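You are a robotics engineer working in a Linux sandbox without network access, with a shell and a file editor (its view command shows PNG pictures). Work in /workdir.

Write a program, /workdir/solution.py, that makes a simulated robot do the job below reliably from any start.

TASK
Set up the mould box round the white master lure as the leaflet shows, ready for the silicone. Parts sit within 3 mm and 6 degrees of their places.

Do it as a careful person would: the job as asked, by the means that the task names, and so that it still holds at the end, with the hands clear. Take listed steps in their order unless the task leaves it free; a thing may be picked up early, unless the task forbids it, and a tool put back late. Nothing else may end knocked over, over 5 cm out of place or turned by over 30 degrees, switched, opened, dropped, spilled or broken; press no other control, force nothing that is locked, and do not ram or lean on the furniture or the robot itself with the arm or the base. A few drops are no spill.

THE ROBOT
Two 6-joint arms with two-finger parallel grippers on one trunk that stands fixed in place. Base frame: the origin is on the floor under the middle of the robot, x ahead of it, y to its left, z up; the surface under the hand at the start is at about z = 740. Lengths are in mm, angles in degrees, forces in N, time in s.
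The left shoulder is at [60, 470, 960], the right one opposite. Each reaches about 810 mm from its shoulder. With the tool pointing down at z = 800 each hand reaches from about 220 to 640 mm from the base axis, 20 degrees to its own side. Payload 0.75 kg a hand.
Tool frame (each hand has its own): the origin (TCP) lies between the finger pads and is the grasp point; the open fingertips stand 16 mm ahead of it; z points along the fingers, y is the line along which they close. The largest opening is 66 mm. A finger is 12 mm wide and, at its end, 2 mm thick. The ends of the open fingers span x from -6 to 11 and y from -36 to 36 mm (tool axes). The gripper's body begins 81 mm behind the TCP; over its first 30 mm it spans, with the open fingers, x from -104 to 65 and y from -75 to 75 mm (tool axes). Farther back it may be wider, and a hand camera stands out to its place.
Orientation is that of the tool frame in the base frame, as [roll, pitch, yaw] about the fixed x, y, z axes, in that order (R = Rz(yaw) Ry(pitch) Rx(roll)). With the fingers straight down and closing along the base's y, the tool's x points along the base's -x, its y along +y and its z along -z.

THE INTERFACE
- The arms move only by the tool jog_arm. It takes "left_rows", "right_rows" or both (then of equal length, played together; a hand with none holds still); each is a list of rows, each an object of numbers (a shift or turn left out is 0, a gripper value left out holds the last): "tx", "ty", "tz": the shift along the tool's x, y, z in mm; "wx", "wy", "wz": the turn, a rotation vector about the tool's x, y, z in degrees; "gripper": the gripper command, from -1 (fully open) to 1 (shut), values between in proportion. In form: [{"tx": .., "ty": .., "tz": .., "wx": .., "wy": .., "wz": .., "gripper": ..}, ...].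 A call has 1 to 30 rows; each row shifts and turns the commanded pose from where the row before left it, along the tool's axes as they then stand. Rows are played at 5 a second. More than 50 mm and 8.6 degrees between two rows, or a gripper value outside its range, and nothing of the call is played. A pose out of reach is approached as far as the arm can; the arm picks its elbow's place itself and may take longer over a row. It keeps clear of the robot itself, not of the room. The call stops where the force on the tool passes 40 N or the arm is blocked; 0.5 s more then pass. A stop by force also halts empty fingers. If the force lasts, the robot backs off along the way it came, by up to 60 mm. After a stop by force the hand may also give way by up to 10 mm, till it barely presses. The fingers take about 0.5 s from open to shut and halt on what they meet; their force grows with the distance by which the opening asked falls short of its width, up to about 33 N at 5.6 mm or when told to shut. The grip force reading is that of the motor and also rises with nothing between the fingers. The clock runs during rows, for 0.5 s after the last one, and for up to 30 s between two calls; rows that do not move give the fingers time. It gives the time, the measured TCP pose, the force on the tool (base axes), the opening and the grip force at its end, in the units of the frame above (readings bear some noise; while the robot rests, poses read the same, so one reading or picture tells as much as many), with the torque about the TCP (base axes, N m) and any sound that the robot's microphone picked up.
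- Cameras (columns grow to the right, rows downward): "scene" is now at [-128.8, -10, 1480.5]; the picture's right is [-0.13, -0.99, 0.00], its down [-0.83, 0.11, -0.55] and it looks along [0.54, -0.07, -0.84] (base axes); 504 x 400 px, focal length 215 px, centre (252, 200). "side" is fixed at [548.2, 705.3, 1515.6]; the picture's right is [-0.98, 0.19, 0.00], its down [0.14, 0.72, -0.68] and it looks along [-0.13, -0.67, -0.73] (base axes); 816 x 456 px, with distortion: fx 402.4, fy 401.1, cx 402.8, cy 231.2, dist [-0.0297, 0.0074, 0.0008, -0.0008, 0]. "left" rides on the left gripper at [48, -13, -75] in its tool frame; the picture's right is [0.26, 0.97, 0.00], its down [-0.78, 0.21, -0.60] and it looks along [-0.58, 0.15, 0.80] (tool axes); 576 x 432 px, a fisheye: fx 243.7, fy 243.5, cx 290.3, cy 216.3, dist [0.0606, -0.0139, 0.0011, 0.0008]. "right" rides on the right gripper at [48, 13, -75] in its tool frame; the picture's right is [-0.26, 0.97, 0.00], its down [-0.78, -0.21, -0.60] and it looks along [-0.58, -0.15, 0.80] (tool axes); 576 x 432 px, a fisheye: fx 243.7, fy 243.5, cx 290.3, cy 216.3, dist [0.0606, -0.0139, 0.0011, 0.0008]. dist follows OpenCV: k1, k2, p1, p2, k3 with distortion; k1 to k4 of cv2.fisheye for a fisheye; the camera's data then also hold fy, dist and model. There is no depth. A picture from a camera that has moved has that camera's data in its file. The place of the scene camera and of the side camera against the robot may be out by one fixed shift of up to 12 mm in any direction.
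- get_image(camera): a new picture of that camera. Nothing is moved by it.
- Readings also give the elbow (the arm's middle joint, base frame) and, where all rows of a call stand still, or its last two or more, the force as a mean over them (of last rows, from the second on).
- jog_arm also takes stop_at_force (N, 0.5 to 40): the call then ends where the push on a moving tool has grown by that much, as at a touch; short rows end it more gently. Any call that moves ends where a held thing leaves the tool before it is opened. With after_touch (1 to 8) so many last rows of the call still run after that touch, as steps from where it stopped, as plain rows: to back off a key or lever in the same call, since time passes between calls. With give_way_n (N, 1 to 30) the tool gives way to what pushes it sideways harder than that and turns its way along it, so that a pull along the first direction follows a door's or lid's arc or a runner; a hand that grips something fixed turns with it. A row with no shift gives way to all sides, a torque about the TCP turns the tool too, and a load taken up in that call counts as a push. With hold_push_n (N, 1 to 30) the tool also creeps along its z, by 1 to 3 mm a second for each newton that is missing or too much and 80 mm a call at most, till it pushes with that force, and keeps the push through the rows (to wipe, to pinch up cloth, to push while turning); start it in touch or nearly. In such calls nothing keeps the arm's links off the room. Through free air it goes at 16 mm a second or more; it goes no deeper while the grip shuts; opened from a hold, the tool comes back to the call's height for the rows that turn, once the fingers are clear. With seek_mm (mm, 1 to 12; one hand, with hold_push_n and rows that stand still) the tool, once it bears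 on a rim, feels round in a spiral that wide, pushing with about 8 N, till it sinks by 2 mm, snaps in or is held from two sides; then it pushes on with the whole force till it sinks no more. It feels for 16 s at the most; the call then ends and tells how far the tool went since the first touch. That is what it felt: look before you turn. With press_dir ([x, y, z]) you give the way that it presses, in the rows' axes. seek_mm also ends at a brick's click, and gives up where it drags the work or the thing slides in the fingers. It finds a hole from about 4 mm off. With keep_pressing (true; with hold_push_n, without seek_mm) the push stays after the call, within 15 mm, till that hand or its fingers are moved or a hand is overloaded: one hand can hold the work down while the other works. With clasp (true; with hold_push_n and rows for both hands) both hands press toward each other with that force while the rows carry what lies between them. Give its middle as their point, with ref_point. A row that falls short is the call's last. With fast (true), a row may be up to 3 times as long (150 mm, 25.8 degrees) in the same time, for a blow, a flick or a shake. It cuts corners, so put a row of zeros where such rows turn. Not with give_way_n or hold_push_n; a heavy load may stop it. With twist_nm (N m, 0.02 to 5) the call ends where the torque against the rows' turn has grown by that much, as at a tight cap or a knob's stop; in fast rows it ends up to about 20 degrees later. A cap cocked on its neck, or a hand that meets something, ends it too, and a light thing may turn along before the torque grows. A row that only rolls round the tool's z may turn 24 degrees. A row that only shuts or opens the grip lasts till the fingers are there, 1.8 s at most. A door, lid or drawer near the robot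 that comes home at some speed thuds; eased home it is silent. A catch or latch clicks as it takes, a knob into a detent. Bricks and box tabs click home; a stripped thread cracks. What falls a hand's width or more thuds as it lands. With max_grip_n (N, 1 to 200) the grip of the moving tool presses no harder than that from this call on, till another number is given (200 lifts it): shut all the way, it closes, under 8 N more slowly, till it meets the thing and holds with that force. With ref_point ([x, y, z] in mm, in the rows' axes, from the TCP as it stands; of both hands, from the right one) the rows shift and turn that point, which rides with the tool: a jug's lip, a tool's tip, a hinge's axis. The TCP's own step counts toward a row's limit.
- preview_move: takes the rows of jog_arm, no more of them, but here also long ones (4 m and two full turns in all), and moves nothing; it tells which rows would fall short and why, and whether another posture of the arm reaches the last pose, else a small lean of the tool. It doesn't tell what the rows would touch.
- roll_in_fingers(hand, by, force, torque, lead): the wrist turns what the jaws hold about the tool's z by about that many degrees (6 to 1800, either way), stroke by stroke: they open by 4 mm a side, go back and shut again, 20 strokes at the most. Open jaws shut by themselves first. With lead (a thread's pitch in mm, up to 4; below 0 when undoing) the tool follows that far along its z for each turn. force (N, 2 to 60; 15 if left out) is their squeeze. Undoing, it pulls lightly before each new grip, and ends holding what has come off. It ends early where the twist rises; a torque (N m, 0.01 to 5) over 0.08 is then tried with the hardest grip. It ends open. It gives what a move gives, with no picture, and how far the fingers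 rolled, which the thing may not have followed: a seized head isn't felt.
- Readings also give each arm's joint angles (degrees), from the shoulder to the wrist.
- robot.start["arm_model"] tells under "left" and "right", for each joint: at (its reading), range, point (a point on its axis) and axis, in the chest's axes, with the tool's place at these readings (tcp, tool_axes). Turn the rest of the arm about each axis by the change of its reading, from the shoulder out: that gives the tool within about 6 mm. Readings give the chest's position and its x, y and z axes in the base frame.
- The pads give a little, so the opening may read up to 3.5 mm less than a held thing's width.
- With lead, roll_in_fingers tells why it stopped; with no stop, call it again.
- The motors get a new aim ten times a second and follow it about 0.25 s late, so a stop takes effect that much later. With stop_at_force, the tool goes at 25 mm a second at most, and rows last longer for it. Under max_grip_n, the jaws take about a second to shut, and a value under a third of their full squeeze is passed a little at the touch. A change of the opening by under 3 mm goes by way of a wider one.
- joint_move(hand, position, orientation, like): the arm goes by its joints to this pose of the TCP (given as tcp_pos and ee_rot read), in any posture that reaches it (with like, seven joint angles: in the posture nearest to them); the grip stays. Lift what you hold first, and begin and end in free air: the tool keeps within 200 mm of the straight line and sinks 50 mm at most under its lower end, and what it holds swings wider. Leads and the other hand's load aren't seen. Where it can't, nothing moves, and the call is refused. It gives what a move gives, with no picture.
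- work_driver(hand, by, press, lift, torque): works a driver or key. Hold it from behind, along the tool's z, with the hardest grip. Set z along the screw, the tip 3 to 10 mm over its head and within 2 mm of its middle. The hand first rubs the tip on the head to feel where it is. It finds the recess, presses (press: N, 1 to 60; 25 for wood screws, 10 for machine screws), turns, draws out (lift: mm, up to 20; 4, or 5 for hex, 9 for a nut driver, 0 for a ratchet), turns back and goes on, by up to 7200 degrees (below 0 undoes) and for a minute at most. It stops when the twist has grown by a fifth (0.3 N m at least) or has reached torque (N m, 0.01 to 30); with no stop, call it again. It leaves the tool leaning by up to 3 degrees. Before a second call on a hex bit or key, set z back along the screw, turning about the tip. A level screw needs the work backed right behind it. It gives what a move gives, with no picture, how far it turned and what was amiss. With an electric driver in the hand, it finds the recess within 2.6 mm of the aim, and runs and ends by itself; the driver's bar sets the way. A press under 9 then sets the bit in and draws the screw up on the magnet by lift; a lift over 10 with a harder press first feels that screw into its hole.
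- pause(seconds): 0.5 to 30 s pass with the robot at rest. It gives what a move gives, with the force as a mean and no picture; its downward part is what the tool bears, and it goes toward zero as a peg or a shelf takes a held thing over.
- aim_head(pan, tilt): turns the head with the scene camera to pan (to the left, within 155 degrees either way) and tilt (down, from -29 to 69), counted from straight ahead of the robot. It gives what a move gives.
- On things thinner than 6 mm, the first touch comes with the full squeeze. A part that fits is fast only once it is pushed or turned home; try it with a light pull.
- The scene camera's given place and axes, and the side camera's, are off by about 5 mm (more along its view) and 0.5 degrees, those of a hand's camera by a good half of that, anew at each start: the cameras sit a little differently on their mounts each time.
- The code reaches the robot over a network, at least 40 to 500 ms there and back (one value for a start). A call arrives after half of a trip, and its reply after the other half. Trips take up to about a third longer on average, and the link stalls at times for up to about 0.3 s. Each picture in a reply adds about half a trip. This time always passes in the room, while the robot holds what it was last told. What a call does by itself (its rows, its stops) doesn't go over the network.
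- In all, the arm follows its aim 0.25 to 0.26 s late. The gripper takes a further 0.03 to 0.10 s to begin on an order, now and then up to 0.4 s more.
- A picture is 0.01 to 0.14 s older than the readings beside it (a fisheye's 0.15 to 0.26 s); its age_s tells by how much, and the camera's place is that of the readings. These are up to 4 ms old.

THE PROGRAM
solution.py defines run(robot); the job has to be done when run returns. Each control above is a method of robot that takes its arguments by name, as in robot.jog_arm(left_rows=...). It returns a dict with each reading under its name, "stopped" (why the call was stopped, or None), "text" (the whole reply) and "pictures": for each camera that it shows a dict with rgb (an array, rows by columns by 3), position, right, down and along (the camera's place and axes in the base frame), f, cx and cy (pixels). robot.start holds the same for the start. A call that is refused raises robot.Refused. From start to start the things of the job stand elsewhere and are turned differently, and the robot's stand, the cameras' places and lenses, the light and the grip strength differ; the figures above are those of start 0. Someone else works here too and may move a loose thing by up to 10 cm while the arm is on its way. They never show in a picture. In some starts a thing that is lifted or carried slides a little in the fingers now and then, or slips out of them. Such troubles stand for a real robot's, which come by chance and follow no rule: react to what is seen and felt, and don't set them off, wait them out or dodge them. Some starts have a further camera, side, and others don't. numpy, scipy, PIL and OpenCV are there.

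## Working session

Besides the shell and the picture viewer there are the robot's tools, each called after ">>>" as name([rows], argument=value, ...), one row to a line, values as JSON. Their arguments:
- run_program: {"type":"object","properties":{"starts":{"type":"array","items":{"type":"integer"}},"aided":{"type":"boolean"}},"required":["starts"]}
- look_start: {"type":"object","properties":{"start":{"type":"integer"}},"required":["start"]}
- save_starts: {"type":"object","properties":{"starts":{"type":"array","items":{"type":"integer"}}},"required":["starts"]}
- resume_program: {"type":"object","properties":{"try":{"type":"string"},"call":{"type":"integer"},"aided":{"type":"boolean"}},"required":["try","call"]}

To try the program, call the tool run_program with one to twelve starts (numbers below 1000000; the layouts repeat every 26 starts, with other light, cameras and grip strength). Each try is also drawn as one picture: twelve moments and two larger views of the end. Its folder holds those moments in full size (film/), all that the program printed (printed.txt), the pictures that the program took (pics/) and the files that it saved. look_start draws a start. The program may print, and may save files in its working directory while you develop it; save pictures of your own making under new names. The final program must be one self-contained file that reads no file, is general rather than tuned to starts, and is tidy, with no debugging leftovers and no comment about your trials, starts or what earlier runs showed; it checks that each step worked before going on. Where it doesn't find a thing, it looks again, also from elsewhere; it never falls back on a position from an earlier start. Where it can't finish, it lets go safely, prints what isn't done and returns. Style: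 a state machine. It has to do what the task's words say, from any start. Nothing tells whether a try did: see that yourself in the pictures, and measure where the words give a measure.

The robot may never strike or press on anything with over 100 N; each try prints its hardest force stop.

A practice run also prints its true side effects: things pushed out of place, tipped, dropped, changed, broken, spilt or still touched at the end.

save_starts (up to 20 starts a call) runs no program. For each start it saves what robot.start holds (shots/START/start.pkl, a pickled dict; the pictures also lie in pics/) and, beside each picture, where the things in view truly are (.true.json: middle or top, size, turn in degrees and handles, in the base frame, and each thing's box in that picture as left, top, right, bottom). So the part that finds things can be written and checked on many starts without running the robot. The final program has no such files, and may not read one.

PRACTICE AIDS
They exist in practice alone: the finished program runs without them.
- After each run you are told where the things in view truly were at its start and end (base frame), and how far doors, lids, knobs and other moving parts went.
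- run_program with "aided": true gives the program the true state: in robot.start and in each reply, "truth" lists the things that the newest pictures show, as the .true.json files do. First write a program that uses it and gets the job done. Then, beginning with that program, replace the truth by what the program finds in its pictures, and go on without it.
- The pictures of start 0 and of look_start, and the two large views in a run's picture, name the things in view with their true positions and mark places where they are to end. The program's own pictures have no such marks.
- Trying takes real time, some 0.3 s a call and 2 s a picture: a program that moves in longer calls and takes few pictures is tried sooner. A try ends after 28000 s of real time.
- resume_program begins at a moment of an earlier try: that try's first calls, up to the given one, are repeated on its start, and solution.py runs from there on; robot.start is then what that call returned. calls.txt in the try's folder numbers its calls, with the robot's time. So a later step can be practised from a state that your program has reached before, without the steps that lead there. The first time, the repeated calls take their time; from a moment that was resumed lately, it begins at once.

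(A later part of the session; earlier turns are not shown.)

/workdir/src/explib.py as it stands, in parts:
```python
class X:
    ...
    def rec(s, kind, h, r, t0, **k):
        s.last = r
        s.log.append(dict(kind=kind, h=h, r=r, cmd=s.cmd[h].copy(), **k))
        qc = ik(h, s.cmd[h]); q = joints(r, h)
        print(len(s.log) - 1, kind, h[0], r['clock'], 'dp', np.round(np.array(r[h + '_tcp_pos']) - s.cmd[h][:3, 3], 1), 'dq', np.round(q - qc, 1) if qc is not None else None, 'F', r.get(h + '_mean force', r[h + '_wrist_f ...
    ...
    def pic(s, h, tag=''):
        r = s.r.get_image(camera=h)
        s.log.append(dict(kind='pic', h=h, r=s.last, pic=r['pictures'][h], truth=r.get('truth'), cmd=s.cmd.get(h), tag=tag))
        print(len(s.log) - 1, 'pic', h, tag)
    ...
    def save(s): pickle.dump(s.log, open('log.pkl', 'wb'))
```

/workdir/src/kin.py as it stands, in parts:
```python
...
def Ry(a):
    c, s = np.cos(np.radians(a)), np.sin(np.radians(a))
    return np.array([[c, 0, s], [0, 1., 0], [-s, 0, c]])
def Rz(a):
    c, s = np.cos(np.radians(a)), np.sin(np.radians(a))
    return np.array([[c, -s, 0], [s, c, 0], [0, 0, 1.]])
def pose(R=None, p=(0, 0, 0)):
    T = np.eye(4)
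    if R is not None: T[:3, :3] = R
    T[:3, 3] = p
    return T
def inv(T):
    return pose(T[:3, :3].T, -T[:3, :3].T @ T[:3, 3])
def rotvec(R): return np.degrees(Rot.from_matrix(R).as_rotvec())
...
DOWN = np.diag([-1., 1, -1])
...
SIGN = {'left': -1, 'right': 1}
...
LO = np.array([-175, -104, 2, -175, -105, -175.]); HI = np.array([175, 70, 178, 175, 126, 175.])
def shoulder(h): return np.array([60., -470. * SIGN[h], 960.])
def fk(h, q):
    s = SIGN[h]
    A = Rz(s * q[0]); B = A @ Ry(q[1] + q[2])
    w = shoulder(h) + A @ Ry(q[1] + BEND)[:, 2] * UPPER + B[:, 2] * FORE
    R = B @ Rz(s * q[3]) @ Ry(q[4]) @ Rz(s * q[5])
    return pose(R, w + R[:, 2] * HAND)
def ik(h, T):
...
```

```bash
cd /workdir; cat >> src/explib.py <<'E'
    def jrows(s, h, q1):
        q0 = ik(h, s.cmd[h]); n = 1
        while True:
            Ts = [fk(h, q0 + (q1 - q0) * i / n) for i in range(n + 1)]
            D = [inv(a) @ b for a, b in zip(Ts, Ts[1:])]
            if max(np.linalg.norm(d[:3, 3]) for d in D) < 48 and max(np.linalg.norm(rotvec(d[:3, :3])) for d in D) < 8.4 and np.abs(q1 - q0).max() / n < 10: break
            n += 1
        return [dict(zip(('tx', 'ty', 'tz', 'wx', 'wy', 'wz'), map(float, [*d[:3, 3], *rotvec(d[:3, :3])]))) for d in D], Ts
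    def ok(s, h, T):
        q = ik(h, T)
        return q is not None and q[2] > 25 and (q > LO + 5).all() and (q < HI - 5).all() and q[4] > 15
    def jgo(s, goals, g=None, wait=0):
        rows = {}
        for h, T in goals.items():
            rows[h], Ts = s.jrows(h, ik(h, T))
            if g is not None: rows[h][0]['gripper'] = g
        n = max(map(len, rows.values())) + wait
        for h in rows: rows[h] += [{'tx': 0.}] * (n - len(rows[h]))
        for i in range(0, n, 30):
            t0 = time.time(); r = s.r.jog_arm(**{h + '_rows': v[i:i + 30] for h, v in rows.items()})
            if r['stopped'] or 'short' in r['text']: print(r['text']); raise RuntimeError('stopped')
        for h, T in goals.items(): s.cmd[h] = T.copy(); s.rec('go', h, r, t0)
        return r
def aim(h, target, dist, az, tilt, spin=0):
    R = Rz(az) @ Ry(-tilt) @ DOWN @ Rz(spin); cam = np.array([48, 13 * SIGN[h], -75.]); al = np.array([-.3, -.1 * SIGN[h], .95])
    return pose(R, np.array(target) - R @ (cam + al * dist))
E
cat > src/exp3.py <<'E'
def run(robot):
    print('T0', time.time())
    x = X(robot)
    try: body(x)
    finally: x.save(); print('T1', time.time())
def body(x):
    rng = np.random.default_rng(int(x.r.start['left_tcp_pos'][0] * 10))
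    def m(h, p, az, tilt): return pose(Rz(az * SIGN[h]) @ Ry(-tilt) @ DOWN, (p[0], -SIGN[h] * p[1], p[2]))
    x.jgo({h: m(h, (330, 330, 980), 0, 0) for h in SIGN})
    x.jgo({h: m(h, (300, 480, 960), 0, -5) for h in SIGN}, wait=1)
    x.r.aim_head(pan=0, tilt=45); x.pic('scene', 'survey')
    for h in SIGN: x.pic(h, 'survey')
    for p, az, tilt in (((520, 480, 940), 0, 5), ((560, 300, 950), 0, 15), ((480, 150, 940), 10, 10), ((330, 170, 950), 10, -5), ((400, 320, 940), 0, -5)):
        x.jgo({h: m(h, p, az, tilt) for h in SIGN}, wait=1)
        for h in SIGN: x.pic(h, 'survey')
    for g in (-.4, .3, 1):
        x.jgo({h: x.cmd[h] for h in SIGN}, g=g, wait=5)
        for h in SIGN: x.pic(h, 'finger')
    x.jgo({h: m(h, (330, 400, 950), 0, 0) for h in SIGN}, g=-1)
    things = {(t['name'], tuple(t['centre'])): t for e in x.log if e['kind'] == 'pic' for t in e['truth']}
    things = list(things.values()); rng.shuffle(things); count = {}
    home = {h: x.cmd[h].copy() for h in SIGN}; last = None
    for t in sorted(things, key=lambda t: t['centre'][1]):
        c = np.array(t['centre'], float); h = 'left' if c[1] > 0 else 'right'
        key = (t['name'], t['tilt'] > 45); count[key] = count.get(key, 0) + 1
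        if count[key] > (2 if 'post' in t['name'] or 'peg' in t['name'] else 1): continue
        d = c - shoulder(h); az0 = np.degrees(np.arctan2(d[1], d[0]))
        for _ in range(100):
            G = aim(h, c, 200 if 'plate' in t['name'] else 165 if 'post' in t['name'] or 'wall' in t['name'] else 150, az0 + rng.uniform(-70, 70), rng.uniform(-10, 35))
            if x.ok(h, G) and G[2, 3] > (850 if h == 'right' else 825) and (G[0, 3] < 560 or abs(G[1, 3] + 80) > 380) and G[1, 3] > -520: break
        else: continue
        if last and last != h: x.jgo({last: home[last]})
        last = h
        _, Ts = x.jrows(h, ik(h, G))
        if min(T[2, 3] for T in Ts) < min(G[2, 3], x.cmd[h][2, 3]) - 5: x.jgo({h: home[h]})
        x.jgo({h: G}, wait=1); x.pic(h, t['name'])
E
cat src/kin.py src/explib.py src/exp3.py > solution.py; python3 - <<'E'
import sys; sys.path.insert(0,'/workdir')
from solution import *
for p, az, tilt in (((330,330,980),0,0),((300,480,960),0,-5),((520, 480, 940), 0, 5), ((560, 300, 950), 0, 15), ((480, 150, 940), 10, 10), ((330, 170, 950), 10, -5), ((400, 320, 940), 0, -5)):
    print(np.round(ik('right',pose(Rz(az) @ Ry(-tilt) @ DOWN, (p[0], -p[1], p[2])))))
E
```

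```text
[ 27.  -8. 115.   0.  73.  27.]
[ -2. -16. 126.  -0.  74.  -2.]
[-1. 19. 87.  0. 69. -1.]
[21. 26. 75. -6. 64. 23.]
[39. 30. 70. -5. 71. 30.]
[47. 14. 93.  3. 77. 36.]
[ 23.   9. 102.   2.  74.  22.]
```

>>> run_program(starts=[1,2,3,4,5,10,11,14,16,18,20,22], aided=true)

```text
start 1: the program ran to its end; ended at 46 s after 42 calls; force stops 0; side effects: none; picture: runs/005_start1/film.png
truly, at the start (base frame, mm): mould plate middle [462.0, -120.0, 751.0], turned 92.0 degrees; parting bed middle [401.0, 276.0, 757.0], turned -100.0 degrees; master lure middle [718.0, 251.0, 749.0], turned 121.0 degrees; sprue wedge middle [449.0, 51.0, 750.0], turned -168.0 degrees; brass key peg middle [628.0, 366.0, 750.0], turned 6.0 degrees; brass key peg middle [530.0, 133.0, 759.0], turned 0.0 degrees; brass key peg middle [368.0, 354.0, 759.0], turned -96.0 degrees; brass key peg middle [457.0, 298.0, 759.0], turned -75.0 degrees; grooved corner post middle [459.0, -323.0, 780.0], turned -26.0 degrees; grooved corner post middle [386.0, -252.0, 753.0], turned 180.0 degrees; grooved corner post middle [633.0, -216.0, 771.0], turned -31.0 degrees; grooved corner post middle [498.0, -565.0, 750.0], turned 178.0 degrees; long mould wall middle [618.0, -413.0, 777.0], turned -90.0 degrees; long mould wall middle [553.0, -413.0, 777.0], turned -90.0 degrees; short mould wall middle [488.0, -358.0, 777.0], turned -90.0 degrees; short mould wall middle [488.0, -468.0, 777.0], turned -90.0 degrees
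truly, at the end (base frame, mm): mould plate middle [462.0, -120.0, 751.0], turned 92.0 degrees; parting bed middle [401.0, 276.0, 757.0], turned -100.0 degrees; master lure middle [718.0, 251.0, 749.0], turned 121.0 degrees; sprue wedge middle [449.0, 51.0, 750.0], turned -168.0 degrees; brass key peg middle [628.0, 366.0, 750.0], turned 6.0 degrees; brass key peg middle [530.0, 133.0, 759.0], turned 0.0 degrees; brass key peg middle [368.0, 354.0, 759.0], turned -96.0 degrees; brass key peg middle [457.0, 298.0, 759.0], turned -75.0 degrees; grooved corner post middle [459.0, -323.0, 780.0], turned -26.0 degrees; grooved corner post middle [386.0, -252.0, 753.0], turned 180.0 degrees; grooved corner post middle [633.0, -216.0, 771.0], turned -31.0 degrees; grooved corner post middle [498.0, -565.0, 750.0], turned 178.0 degrees; long mould wall middle [618.0, -413.0, 777.0], turned -90.0 degrees; long mould wall middle [553.0, -413.0, 777.0], turned -90.0 degrees; short mould wall middle [488.0, -358.0, 777.0], turned -90.0 degrees; short mould wall middle [488.0, -468.0, 777.0], turned -90.0 degrees
go r 10.8 dp [-2.8 -3.6  1.1] dq [-0.5 -0.6  0.8  0.5  0.2 -0.3] F [-9.3, -4.4, -1.3] 65.9  1.5
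13 pic left survey
14 pic right survey
15 go l 13.2 dp [-1.  -0.1  5.7] dq [-0.1 -0.8  0.3  0.5 -0.1 -0.1] F [-9.2, 6.9, -1.4] 65.9  0.9
16 go r 13.2 dp [-2.3 -3.6  0. ] dq [ 0.1 -0.9  1.6 -0.5 -0.8  0.2] F [-9.2, -7.8, -2.5] 65.9  0.9
17 pic left survey
18 pic right survey
19 go l 15.7 dp [ 1.5 -1.5 -6. ] dq [-0.   0.9 -0.   0.1 -0.6 -0.4] F [7.5, -7.4, -0.4] 65.9  1.2
20 go r 15.7 dp [ 3.7 -0.3 -9.1] dq [-0.1  1.5 -0.2 -0.7 -0.4 -0.2] F [7.9, 6.9, -1.3] 65.9  1.2
21 pic left survey
22 pic right survey
23 go l 18.1 dp [-2.  -2.4 -5.2] dq [ 0.   1.  -0.1  1.   0.3 -0.4] F [8.9, -4.4, 0.6] 65.9  0.9
24 go r 18.1 dp [ 2.   0.3 -4.3] dq [-0.1  1.2 -0.6 -0.   0.3 -0.1] F [9.6, 4.8, -0.2] 65.9  0.9
25 pic left survey
26 pic right survey
27 go l 21.2 dp [-1.8 -1.5 -4.7] dq [-0.2  0.8 -0.   1.   0.3 -0.5] F [7.25, -3.6, -1.45] 46.1  1.3
28 go r 21.2 dp [ 1.8 -0.1 -4.3] dq [-0.1  1.1 -0.5 -0.   0.2 -0.2] F [8.05, 4.07, -0.19] 46.1  1.3
29 pic left finger
30 pic right finger
31 go l 24.1 dp [-2.  -1.3 -4.5] dq [-0.2  0.8  0.1  1.   0.3 -0.5] F [7.17, -3.19, -0.79] 23.0  1.1
32 go r 24.1 dp [ 1.8 -0.3 -4.2] dq [-0.3  1.  -0.4  0.2  0.2 -0.4] F [4.14, 2.24, -1.68] 23.0  1.1
33 pic left finger
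34 pic right finger
35 go l 26.9 dp [-2.2 -1.2 -4.3] dq [-0.2  0.7  0.1  1.   0.3 -0.5] F [7.08, -3.19, -0.55] 0.0  1.0
36 go r 26.9 dp [ 1.8 -1.3 -3.9] dq [-0.3  1.  -0.4 -0.   0.2 -0.4] F [6.79, 2.86, -0.18] 0.0  1.0
37 pic left finger
38 pic right finger
39 go l 28.9 dp [ 1.1 -2.9 -4. ] dq [-0.3  1.2 -0.4  1.4 -0.  -0.8] F [7.4, -2.1, 0.3] 65.9  0.8
40 go r 28.9 dp [ 2.2  2.8 -1.9] dq [ 0.1  1.1 -0.8  0.5  0.3 -0.2] F [7.4, 1.9, 0.4] 65.9  0.8
41 go r 31.2 dp [-2.3  2.3  2.7] dq [ 0.1 -0.6  0.4  0.5  0.2 -0.5] F [-8.6, 0.6, 1.3] 65.9  1.2
42 pic right short mould wall
43 go r 33.4 dp [ 2.2 -2.1 -9.5] dq [-0.4  1.8 -0.8  0.3  0.2 -0.5] F [9.6, 3.5, -2.7] 65.9  1.0
44 pic right grooved corner post
45 go r 37.2 dp [ 1.7 -3.   2.6] dq [-0.2 -0.5  0.4 -0.6 -0.1  0.5] F [-9.3, -7.5, -0.6] 65.9  1.9
46 pic right mould plate
47 go r 39.9 dp [ 2.9  2.6 -2.2] dq [ 0.2  0.7 -0.3  0.2 -0.6 -0.5] F [6.9, 1.5, -0.7] 65.9  1.2
48 go l 42.6 dp [-2.   0.7  7. ] dq [-0.2 -1.6  1.9  0.6 -0.6 -0.7] F [-13.7, 8.7, 0.5] 65.9  1.7
49 pic left brass key peg
50 go l 45.9 dp [ -4.   -3.4 -10. ] dq [ 0.3  1.4 -0.2  0.8 -0.  -0.2] F [10.5, -5.8, -3.1] 65.9  1.5
51 pic left brass key peg
T1 1798019304.0946128

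start 2: the program ran to its end; ended at 44 s after 39 calls; force stops 0; side effects: none; picture: runs/005_start2/film.png
truly, at the start (base frame, mm): mould plate middle [412.0, -71.0, 751.0], turned 124.0 degrees; parting bed middle [368.0, 267.0, 757.0], turned -90.0 degrees; master lure middle [687.0, 402.0, 749.0], turned -29.0 degrees; sprue wedge middle [289.0, 254.0, 750.0], turned -118.0 degrees; brass key peg middle [518.0, 100.0, 750.0], turned -151.0 degrees; brass key peg middle [611.0, 255.0, 750.0], turned -169.0 degrees; brass key peg middle [490.0, 175.0, 759.0], turned -31.0 degrees; brass key peg middle [607.0, 160.0, 750.0], turned -13.0 degrees; grooved corner post middle [578.0, -191.0, 771.0], turned 84.0 degrees; grooved corner post middle [610.0, -154.0, 771.0], turned -176.0 degrees; grooved corner post middle [659.0, -424.0, 750.0], turned 81.0 degrees; grooved corner post middle [467.0, -534.0, 750.0], turned 0.0 degrees; long mould wall middle [589.0, -364.0, 777.0], turned -92.0 degrees; long mould wall middle [524.0, -362.0, 777.0], turned -92.0 degrees; short mould wall middle [461.0, -305.0, 777.0], turned -92.0 degrees; short mould wall middle [458.0, -415.0, 777.0], turned -92.0 degrees
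truly, at the end (base frame, mm): mould plate middle [412.0, -71.0, 751.0], turned 124.0 degrees; parting bed middle [368.0, 267.0, 757.0], turned -90.0 degrees; master lure middle [687.0, 402.0, 749.0], turned -29.0 degrees; sprue wedge middle [289.0, 254.0, 750.0], turned -118.0 degrees; brass key peg middle [518.0, 100.0, 750.0], turned -151.0 degrees; brass key peg middle [611.0, 255.0, 750.0], turned -169.0 degrees; brass key peg middle [490.0, 175.0, 759.0], turned -31.0 degrees; brass key peg middle [607.0, 160.0, 750.0], turned -13.0 degrees; grooved corner post middle [578.0, -191.0, 771.0], turned 84.0 degrees; grooved corner post middle [610.0, -154.0, 771.0], turned -176.0 degrees; grooved corner post middle [659.0, -424.0, 750.0], turned 81.0 degrees; grooved corner post middle [467.0, -534.0, 750.0], turned 0.0 degrees; long mould wall middle [589.0, -364.0, 777.0], turned -92.0 degrees; long mould wall middle [524.0, -362.0, 777.0], turned -92.0 degrees; short mould wall middle [461.0, -305.0, 777.0], turned -92.0 degrees; short mould wall middle [458.0, -415.0, 777.0], turned -92.0 degrees
6 -1.   2.2] dq [-0.4 -0.9  0.9  0.7  0.1 -0.7] F [-9.7, 0.1, -2.0] 66.0  1.4
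9 pic left survey
10 pic right survey
11 go l 12.2 dp [-3.1  1.4  0.6] dq [-0.5 -0.6  0.8  1.3  0.  -0.8] F [-10.1, 3.7, -0.8] 66.0  1.8
12 go r 12.2 dp [-2.4 -0.9  1.6] dq [-0.2 -0.5  0.5  0.6  0.2 -0.3] F [-6.3, -2.2, 0.1] 66.0  1.8
13 pic left survey
14 pic right survey
15 go l 15.1 dp [-1.6  1.9  5.6] dq [-0.2 -1.1  0.8  0.5 -0.2 -0.4] F [-10.5, 9.1, -2.9] 66.0  1.3
16 go r 15.1 dp [-0.6 -3.5  0.6] dq [-0.2 -0.7  1.1 -0.1 -0.6 -0.3] F [-9.5, -8.1, -1.5] 66.0  1.3
17 pic left survey
18 pic right survey
19 go l 17.9 dp [ 2.6 -0.7 -5.7] dq [-0.2  1.1 -0.3  0.1 -0.1 -0.3] F [7.4, -7.4, -1.0] 66.0  1.0
20 go r 17.9 dp [ 4.5  1.5 -9.2] dq [-0.1  1.7 -0.6 -0.4 -0.5  0. ] F [7.4, 7.4, -0.1] 66.0  1.0
21 pic left survey
22 pic right survey
23 go l 20.8 dp [ 0.7 -1.6 -4.8] dq [-0.3  1.1 -0.4  0.8  0.1 -0.4] F [9.6, -4.6, 0.6] 66.0  1.2
24 go r 20.8 dp [-0.8  2.2 -6.3] dq [ 0.2  1.3 -0.4  0.3  0.5  0.1] F [8.7, 4.7, -0.6] 66.0  1.2
25 pic left survey
26 pic right survey
27 go l 24.1 dp [ 0.8 -1.  -5. ] dq [-0.3  1.  -0.1  0.8 -0.2 -0.5] F [9.34, -4.42, 0.21] 46.1  1.2
28 go r 24.1 dp [-0.5  1.5 -6.1] dq [ 0.1  1.1 -0.   0.3  0.  -0. ] F [9.03, 4.21, -0.27] 46.1  1.2
29 pic left finger
30 pic right finger
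31 go l 27.2 dp [ 0.6 -0.5 -5. ] dq [-0.5  0.9 -0.   0.9 -0.2 -0.7] F [6.76, -3.48, -0.96] 23.0  1.4
32 go r 27.2 dp [-0.9  0.5 -6. ] dq [ 0.   1.  -0.   0.3  0.  -0.1] F [7.32, 3.51, -1.46] 23.0  1.4
33 pic left finger
34 pic right finger
35 go l 30.4 dp [ 0.2  0.  -4.7] dq [-0.5  0.8 -0.   0.9  0.  -0.7] F [2.04, -0.74, -2.39] 0.0  1.3
36 go r 30.4 dp [-1.1  0.4 -5.8] dq [ 0.   0.9  0.1  0.3 -0.1 -0.1] F [7.3, 3.22, -0.73] 0.0  1.3
37 pic left finger
38 pic right finger
39 go l 32.8 dp [-0.2 -2.6 -1.2] dq [-0.4  0.6 -0.4  1.4  0.4 -0.8] F [7.7, -2.4, 1.5] 65.8  0.9
40 go r 32.8 dp [ 0.9  2.  -1.9] dq [ 0.2  0.9 -0.6  0.3  0.5  0.3] F [7.0, 2.3, -0.2] 66.0  0.9
41 go r 34.6 dp [-6.   3.1  3.4] dq [ 0.3 -1.3  1.2  0.6 -0.1  0.1] F [-7.3, -0.5, 1.3] 66.0  1.0
42 pic right short mould wall
43 go r 37.0 dp [-1.2  1.9  2.4] dq [ 0.1 -0.5  0.2  0.8  0.1 -0.5] F [-2.7, -0.8, 1.8] 66.0  1.0
44 pic right long mould wall
45 go r 39.6 dp [ 1.3 -0.3  2.8] dq [-0.2 -0.2 -0.1  0.1  0.1 -0.3] F [-11.6, -7.0, 0.0] 66.0  1.3
46 pic right grooved corner post
47 go r 43.6 dp [  1.9  -2.4 -18. ] dq [-0.2  2.3 -0.6 -0.5 -0.1  0.2] F [9.5, 8.7, -3.2] 66.0  1.6
48 pic right mould plate
T1 1798019301.9647067

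start 3: the program ran to its end; ended at 44 s after 45 calls; force stops 0; side effects: none; picture: runs/005_start3/film.png
truly, at the start (base frame, mm): mould plate middle [483.0, -45.0, 751.0], turned 72.0 degrees; parting bed middle [464.0, 433.0, 755.0], turned -152.0 degrees; master lure middle [631.0, 392.0, 749.0], turned 72.0 degrees; sprue wedge middle [529.0, 187.0, 759.0], turned 2.0 degrees; brass key peg middle [324.0, 112.0, 750.0], turned -67.0 degrees; brass key peg middle [265.0, 139.0, 750.0], turned 141.0 degrees; brass key peg middle [315.0, 378.0, 759.0], turned 106.0 degrees; brass key peg middle [643.0, 238.0, 750.0], turned -102.0 degrees; grooved corner post middle [642.0, -354.0, 750.0], turned 88.0 degrees; grooved corner post middle [335.0, -70.0, 771.0], turned 155.0 degrees; grooved corner post middle [432.0, -211.0, 750.0], turned -10.0 degrees; grooved corner post middle [281.0, -210.0, 771.0], turned 151.0 degrees; long mould wall middle [580.0, -367.0, 777.0], turned -91.0 degrees; long mould wall middle [515.0, -366.0, 777.0], turned -91.0 degrees; short mould wall middle [451.0, -310.0, 777.0], turned -91.0 degrees; short mould wall middle [449.0, -420.0, 777.0], turned -91.0 degrees
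truly, at the end (base frame, mm): mould plate middle [483.0, -45.0, 751.0], turned 72.0 degrees; parting bed middle [464.0, 433.0, 755.0], turned -152.0 degrees; master lure middle [631.0, 392.0, 749.0], turned 72.0 degrees; sprue wedge middle [529.0, 187.0, 759.0], turned 2.0 degrees; brass key peg middle [324.0, 112.0, 750.0], turned -67.0 degrees; brass key peg middle [265.0, 139.0, 750.0], turned 141.0 degrees; brass key peg middle [315.0, 378.0, 759.0], turned 106.0 degrees; brass key peg middle [643.0, 238.0, 750.0], turned -102.0 degrees; grooved corner post middle [642.0, -354.0, 750.0], turned 88.0 degrees; grooved corner post middle [335.0, -70.0, 771.0], turned 155.0 degrees; grooved corner post middle [432.0, -211.0, 750.0], turned -10.0 degrees; grooved corner post middle [281.0, -210.0, 771.0], turned 151.0 degrees; long mould wall middle [580.0, -367.0, 777.0], turned -91.0 degrees; long mould wall middle [515.0, -366.0, 777.0], turned -91.0 degrees; short mould wall middle [451.0, -310.0, 777.0], turned -91.0 degrees; short mould wall middle [449.0, -420.0, 777.0], turned -91.0 degrees
  0.9
16 go r 10.5 dp [-1.  -2.7  2. ] dq [-0.1 -0.6  0.7  0.  -0.1 -0.1] F [-10.4, -9.3, -4.1] 65.9  0.9
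17 pic left survey
18 pic right survey
19 go l 12.3 dp [ 1.5 -0.9 -8.2] dq [-0.1  1.3 -0.1  0.2 -0.4 -0.5] F [8.0, -7.6, -0.8] 65.9  1.5
20 go r 12.3 dp [ 2.2  1.3 -6.8] dq [ 0.1  1.2 -0.3 -0.3 -0.3 -0.1] F [8.2, 7.4, -1.2] 65.9  1.5
21 pic left survey
22 pic right survey
23 go l 14.2 dp [-2.1 -3.4 -7.2] dq [ 0.2  1.1  0.1  0.7 -0.1 -0.1] F [9.8, -4.5, 1.2] 65.9  1.0
24 go r 14.2 dp [ 0.6  3.2 -6.1] dq [ 0.2  1.3 -0.5  0.4  0.1  0.2] F [10.1, 4.6, 1.2] 65.9  1.0
25 pic left survey
26 pic right survey
27 go l 16.4 dp [-2.4 -2.4 -7. ] dq [ 0.1  1.   0.3  0.8 -0.2 -0.3] F [9.13, -4.38, -0.06] 46.0  1.4
28 go r 16.4 dp [ 0.7  1.7 -5.9] dq [ 0.   1.3 -0.4  0.4  0.1 -0. ] F [9.58, 4.62, 0.25] 46.0  1.4
29 pic left finger
30 pic right finger
31 go l 18.6 dp [-2.2 -2.4 -7.3] dq [ 0.   0.9  0.4  0.8 -0.4 -0.4] F [8.51, -4.09, -0.05] 23.0  1.1
32 go r 18.6 dp [ 0.5  1.5 -5.9] dq [-0.1  1.2 -0.3  0.4  0.1 -0.1] F [8.47, 4.13, 0.07] 23.0  1.1
33 pic left finger
34 pic right finger
35 go l 20.8 dp [-2.8 -2.2 -6.9] dq [ 0.   0.8  0.4  0.8 -0.2 -0.4] F [4.29, -2.24, -1.43] 0.0  1.3
36 go r 20.8 dp [ 0.7  0.9 -5.8] dq [-0.1  1.2 -0.3  0.2  0.  -0. ] F [5.54, 1.89, -1.85] 0.0  1.3
37 pic left finger
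38 pic right finger
39 go l 22.2 dp [-0.7 -3.6 -3.8] dq [-0.   0.8  0.   1.3 -0.1 -0.9] F [7.0, -2.8, 1.2] 65.9  1.0
40 go r 22.2 dp [ 2.3  3.1 -2.3] dq [ 0.1  1.1 -0.7  0.7  0.1 -0.4] F [7.6, 2.3, 1.6] 65.9  1.0
41 go r 25.0 dp [-2.7 -1.4  2.4] dq [-0.2 -0.9  0.5  0.8  0.  -0.7] F [-8.0, -3.0, 1.2] 65.9  2.4
42 pic right short mould wall
43 go r 27.7 dp [ 2.3  1.5 -2.3] dq [ 0.1  0.6 -0.2  0.3 -0.4  0.2] F [7.9, 2.0, -0.8] 65.9  1.8
44 go r 29.7 dp [-3.8 -1.1  1.7] dq [-0.1 -0.8  0.7  0.8  0.2 -0.5] F [-8.3, -2.8, 1.2] 65.9  2.0
45 pic right long mould wall
46 go r 33.7 dp [ 2.3  0.1 -3.5] dq [-0.1  1.  -0.6 -0.3  0.1  0.3] F [7.4, 5.9, -3.0] 65.9  2.9
47 pic right grooved corner post
48 go r 37.0 dp [ 1.7 -3.9  2.4] dq [-0.3 -0.7  0.6 -0.4 -0.1 -0.2] F [-4.4, -8.7, 1.0] 65.9  1.9
49 pic right grooved corner post
50 go r 39.1 dp [-0.7 -0.8  3.1] dq [ 0.1 -0.9  1.1 -0.3 -0.6  0.3] F [-14.1, -13.9, -2.0] 65.9  1.4
51 pic right mould plate
52 go r 41.7 dp [ 1.8  1.6 -1.6] dq [-0.1  0.8 -0.5  0.5  0.1 -0.6] F [8.0, 2.6, 2.1] 65.9  2.0
53 go l 44.1 dp [-0.8  0.1  2.7] dq [-0.2 -0.4  0.2  0.6  0.2  0. ] F [-12.8, 6.9, -0.6] 65.9  1.9
54 pic left sprue wedge
T1 1798019263.435778

start 4: the program ran to its end; ended at 43 s after 39 calls; force stops 0; side effects: none; picture: runs/005_start4/film.png
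truly, at the start (base frame, mm): mould plate middle [496.0, -111.0, 751.0], turned -90.0 degrees; parting bed middle [405.0, 159.0, 757.0], turned 108.0 degrees; master lure middle [511.0, 365.0, 752.0], turned -42.0 degrees; sprue wedge middle [730.0, 339.0, 750.0], turned 156.0 degrees; brass key peg middle [648.0, 39.0, 750.0], turned 174.0 degrees; brass key peg middle [627.0, 275.0, 759.0], turned -128.0 degrees; brass key peg middle [611.0, -119.0, 750.0], turned 101.0 degrees; brass key peg middle [707.0, 235.0, 750.0], turned 104.0 degrees; grooved corner post middle [614.0, -210.0, 771.0], turned 88.0 degrees; grooved corner post middle [352.0, -142.0, 771.0], turned 118.0 degrees; grooved corner post middle [420.0, -241.0, 750.0], turned 11.0 degrees; grooved corner post middle [594.0, -491.0, 780.0], turned -71.0 degrees; long mould wall middle [624.0, -393.0, 777.0], turned -86.0 degrees; long mould wall middle [559.0, -398.0, 777.0], turned -86.0 degrees; short mould wall middle [490.0, -348.0, 777.0], turned -86.0 degrees; short mould wall middle [499.0, -458.0, 777.0], turned -86.0 degrees
truly, at the end (base frame, mm): mould plate middle [496.0, -111.0, 751.0], turned -90.0 degrees; parting bed middle [405.0, 159.0, 757.0], turned 108.0 degrees; master lure middle [511.0, 365.0, 752.0], turned -42.0 degrees; sprue wedge middle [730.0, 339.0, 750.0], turned 156.0 degrees; brass key peg middle [648.0, 39.0, 750.0], turned 174.0 degrees; brass key peg middle [627.0, 275.0, 759.0], turned -128.0 degrees; brass key peg middle [611.0, -119.0, 750.0], turned 101.0 degrees; brass key peg middle [707.0, 235.0, 750.0], turned 104.0 degrees; grooved corner post middle [614.0, -210.0, 771.0], turned 88.0 degrees; grooved corner post middle [352.0, -142.0, 771.0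], turned 118.0 degrees; grooved corner post middle [420.0, -241.0, 750.0], turned 11.0 degrees; grooved corner post middle [594.0, -491.0, 780.0], turned -71.0 degrees; long mould wall middle [624.0, -393.0, 777.0], turned -86.0 degrees; long mould wall middle [559.0, -398.0, 777.0], turned -86.0 degrees; short mould wall middle [490.0, -348.0, 777.0], turned -86.0 degrees; short mould wall middle [499.0, -458.0, 777.0], turned -86.0 degrees
5] dq [-0.3 -0.5  1.   0.8 -0.1 -0.6] F [-9.1, -0.5, -1.2] 66.0  1.4
9 pic left survey
10 pic right survey
11 go l 11.5 dp [-2.9  1.6  0.8] dq [-0.5 -0.5  0.5  1.3  0.2 -0.8] F [-11.7, 4.8, -1.4] 66.0  1.5
12 go r 11.5 dp [-1.1 -2.2 -2.9] dq [-0.4  0.2  0.2  0.6  0.3 -0.5] F [-11.4, -4.5, -1.0] 66.0  1.5
13 pic left survey
14 pic right survey
15 go l 14.2 dp [-0.1  0.5  1.2] dq [-0.1 -0.3  0.3  0.4 -0.2 -0.2] F [-9.5, 8.6, -1.8] 66.0  1.3
16 go r 14.2 dp [-1.3 -2.6  0.3] dq [-0.1 -0.4  0.8 -0.1 -0.2  0.1] F [-9.3, -9.3, -3.0] 66.0  1.3
17 pic left survey
18 pic right survey
19 go l 16.9 dp [  1.7  -2.8 -10.1] dq [-0.   1.7 -0.3  0.3 -0.6 -0.2] F [7.1, -7.6, -1.3] 66.0  1.2
20 go r 16.9 dp [ 3.3 -1.2 -9.3] dq [-0.2  1.4 -0.  -0.4 -0.4 -0.3] F [7.7, 6.5, -0.3] 66.0  1.2
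21 pic left survey
22 pic right survey
23 go l 19.6 dp [-0.7 -3.9 -8.1] dq [ 0.1  1.6 -0.3  0.9  0.1 -0.3] F [9.4, -5.8, -0.3] 66.0  1.5
24 go r 19.6 dp [ 0.3  2.5 -8. ] dq [ 0.1  1.6 -0.4  0.4  0.1 -0. ] F [9.1, 4.3, -0.1] 66.0  1.5
25 pic left survey
26 pic right survey
27 go l 22.6 dp [-0.9 -3.4 -8.1] dq [ 0.1  1.5 -0.2  0.9  0.  -0.4] F [8.58, -4.1, -0.21] 45.9  1.4
28 go r 22.6 dp [ 0.1  1.8 -7.7] dq [ 0.   1.5 -0.3  0.4  0.1 -0.2] F [6.72, 3.27, -0.77] 45.9  1.4
29 pic left finger
30 pic right finger
31 go l 25.6 dp [-0.8 -3.  -8.1] dq [ 0.   1.4 -0.1  0.9  0.  -0.5] F [8.27, -4.16, -0.08] 23.1  1.4
32 go r 25.6 dp [ 0.2  0.9 -7.8] dq [ 0.   1.4 -0.3  0.1  0.  -0.2] F [7.31, 2.87, -0.28] 23.1  1.4
33 pic left finger
34 pic right finger
35 go l 28.6 dp [-1.  -2.8 -8. ] dq [ 0.   1.3 -0.1  0.9 -0.1 -0.5] F [7.48, -3.28, -0.52] 0.0  1.7
36 go r 28.6 dp [ 0.4  0.9 -7.9] dq [ 0.   1.4 -0.1  0.1 -0.1 -0.2] F [8.31, 3.58, 0.23] 0.0  1.7
37 pic left finger
38 pic right finger
39 go l 30.8 dp [ 0.8 -5.  -4.4] dq [ 0.1  1.4 -0.5  1.3  0.1 -0.5] F [8.5, -2.4, 0.7] 66.0  0.8
40 go r 30.8 dp [-0.1  2.3 -2.7] dq [-0.   0.8 -0.3  0.7  0.2 -0.3] F [7.6, 2.8, 1.6] 66.0  0.8
41 go r 33.4 dp [-0.9  0.5 -1.7] dq [-0.1  0.   0.4  0.6 -0.3 -0.5] F [-15.1, 0.2, -0.9] 66.0  1.2
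42 pic right grooved corner post
43 go r 37.6 dp [ -2.4  -0.5 -11.3] dq [-0.3  1.7 -0.3  0.5  0.4 -0. ] F [11.4, 0.5, -1.9] 66.0  2.1
44 pic right short mould wall
45 go r 40.1 dp [ -2.4  -0.2 -11.8] dq [-0.2  1.5 -0.2  1.1  0.2 -1. ] F [10.8, 1.4, -3.5] 66.0  1.1
46 pic right long mould wall
47 go r 42.8 dp [ 1.  -0.4  1.9] dq [-0.1 -0.  -0.4 -0.   0.5  0.5] F [-8.7, -5.8, -0.1] 66.0  1.5
48 pic right mould plate
T1 1798019276.7533343

start 5: the program ran to its end; ended at 34 s after 39 calls; force stops 0; side effects: none; picture: runs/005_start5/film.png
truly, at the start (base frame, mm): mould plate middle [346.0, -80.0, 751.0], turned -95.0 degrees; parting bed middle [366.0, 312.0, 757.0], turned 82.0 degrees; master lure middle [513.0, 129.0, 753.0], turned 113.0 degrees; sprue wedge middle [459.0, -92.0, 750.0], turned 119.0 degrees; brass key peg middle [574.0, 309.0, 759.0], turned 148.0 degrees; brass key peg middle [574.0, 358.0, 759.0], turned -169.0 degrees; brass key peg middle [610.0, 95.0, 750.0], turned 105.0 degrees; brass key peg middle [610.0, 143.0, 750.0], turned 157.0 degrees; grooved corner post middle [428.0, -520.0, 771.0], turned -174.0 degrees; grooved corner post middle [515.0, -124.0, 771.0], turned 73.0 degrees; grooved corner post middle [625.0, -196.0, 771.0], turned -68.0 degrees; grooved corner post middle [496.0, -449.0, 780.0], turned -53.0 degrees; long mould wall middle [597.0, -361.0, 777.0], turned -90.0 degrees; long mould wall middle [532.0, -360.0, 777.0], turned -90.0 degrees; short mould wall middle [467.0, -305.0, 777.0], turned -90.0 degrees; short mould wall middle [467.0, -415.0, 777.0], turned -90.0 degrees
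truly, at the end (base frame, mm): mould plate middle [346.0, -80.0, 751.0], turned -95.0 degrees; parting bed middle [366.0, 312.0, 757.0], turned 82.0 degrees; master lure middle [513.0, 129.0, 753.0], turned 113.0 degrees; sprue wedge middle [459.0, -92.0, 750.0], turned 119.0 degrees; brass key peg middle [574.0, 309.0, 759.0], turned 148.0 degrees; brass key peg middle [574.0, 358.0, 759.0], turned -169.0 degrees; brass key peg middle [610.0, 95.0, 750.0], turned 105.0 degrees; brass key peg middle [610.0, 143.0, 750.0], turned 157.0 degrees; grooved corner post middle [428.0, -520.0, 771.0], turned -174.0 degrees; grooved corner post middle [515.0, -124.0, 771.0], turned 73.0 degrees; grooved corner post middle [625.0, -196.0, 771.0], turned -68.0 degrees; grooved corner post middle [496.0, -449.0, 780.0], turned -53.0 degrees; long mould wall middle [597.0, -361.0, 777.0], turned -90.0 degrees; long mould wall middle [532.0, -360.0, 777.0], turned -90.0 degrees; short mould wall middle [467.0, -305.0, 777.0], turned -90.0 degrees; short mould wall middle [467.0, -415.0, 777.0], turned -90.0 degrees
.6  1.3] dq [-0.2 -0.5  0.5 -0.   0.5 -0.6] F [-10.0, 0.0, -0.4] 66.1  1.3
9 pic left survey
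10 pic right survey
11 go l 9.7 dp [-4.5  3.   2. ] dq [-0.6 -0.9  1.   1.4  0.3 -0.8] F [-12.9, 4.8, -1.1] 66.1  1.5
12 go r 9.7 dp [-1.7 -4.1  3.1] dq [-0.4 -0.5  0.2  0.1  0.7 -0.4] F [-9.6, -4.5, -0.7] 66.1  1.5
13 pic left survey
14 pic right survey
15 go l 11.8 dp [-0.8  1.5  4. ] dq [-0.2 -0.8  0.6  0.4 -0.3 -0.1] F [-11.4, 9.8, -3.2] 66.1  1.0
16 go r 11.8 dp [ 1.  -4.5  3.9] dq [-0.2 -0.6  0.3 -0.7  0.2 -0.1] F [-8.3, -7.7, -0.9] 66.1  1.0
17 pic left survey
18 pic right survey
19 go l 13.8 dp [ 2.8 -0.4 -6. ] dq [-0.3  1.1 -0.4  0.1 -0.2 -0.4] F [8.4, -8.3, -0.9] 66.1  1.1
20 go r 13.8 dp [  5.1  -2.1 -12.4] dq [-0.3  1.8 -0.1 -0.8 -0.5 -0.1] F [8.6, 7.8, -1.2] 66.1  1.1
21 pic left survey
22 pic right survey
23 go l 15.8 dp [-0.8 -1.7 -8. ] dq [-0.1  1.2  0.1  0.9 -0.2 -0.5] F [11.4, -4.6, -0.3] 66.1  1.4
24 go r 15.8 dp [-0.3  1.7 -6.8] dq [ 0.3  1.4 -0.4 -0.1  0.4  0.4] F [9.3, 4.6, 0.4] 66.1  1.4
25 pic left survey
26 pic right survey
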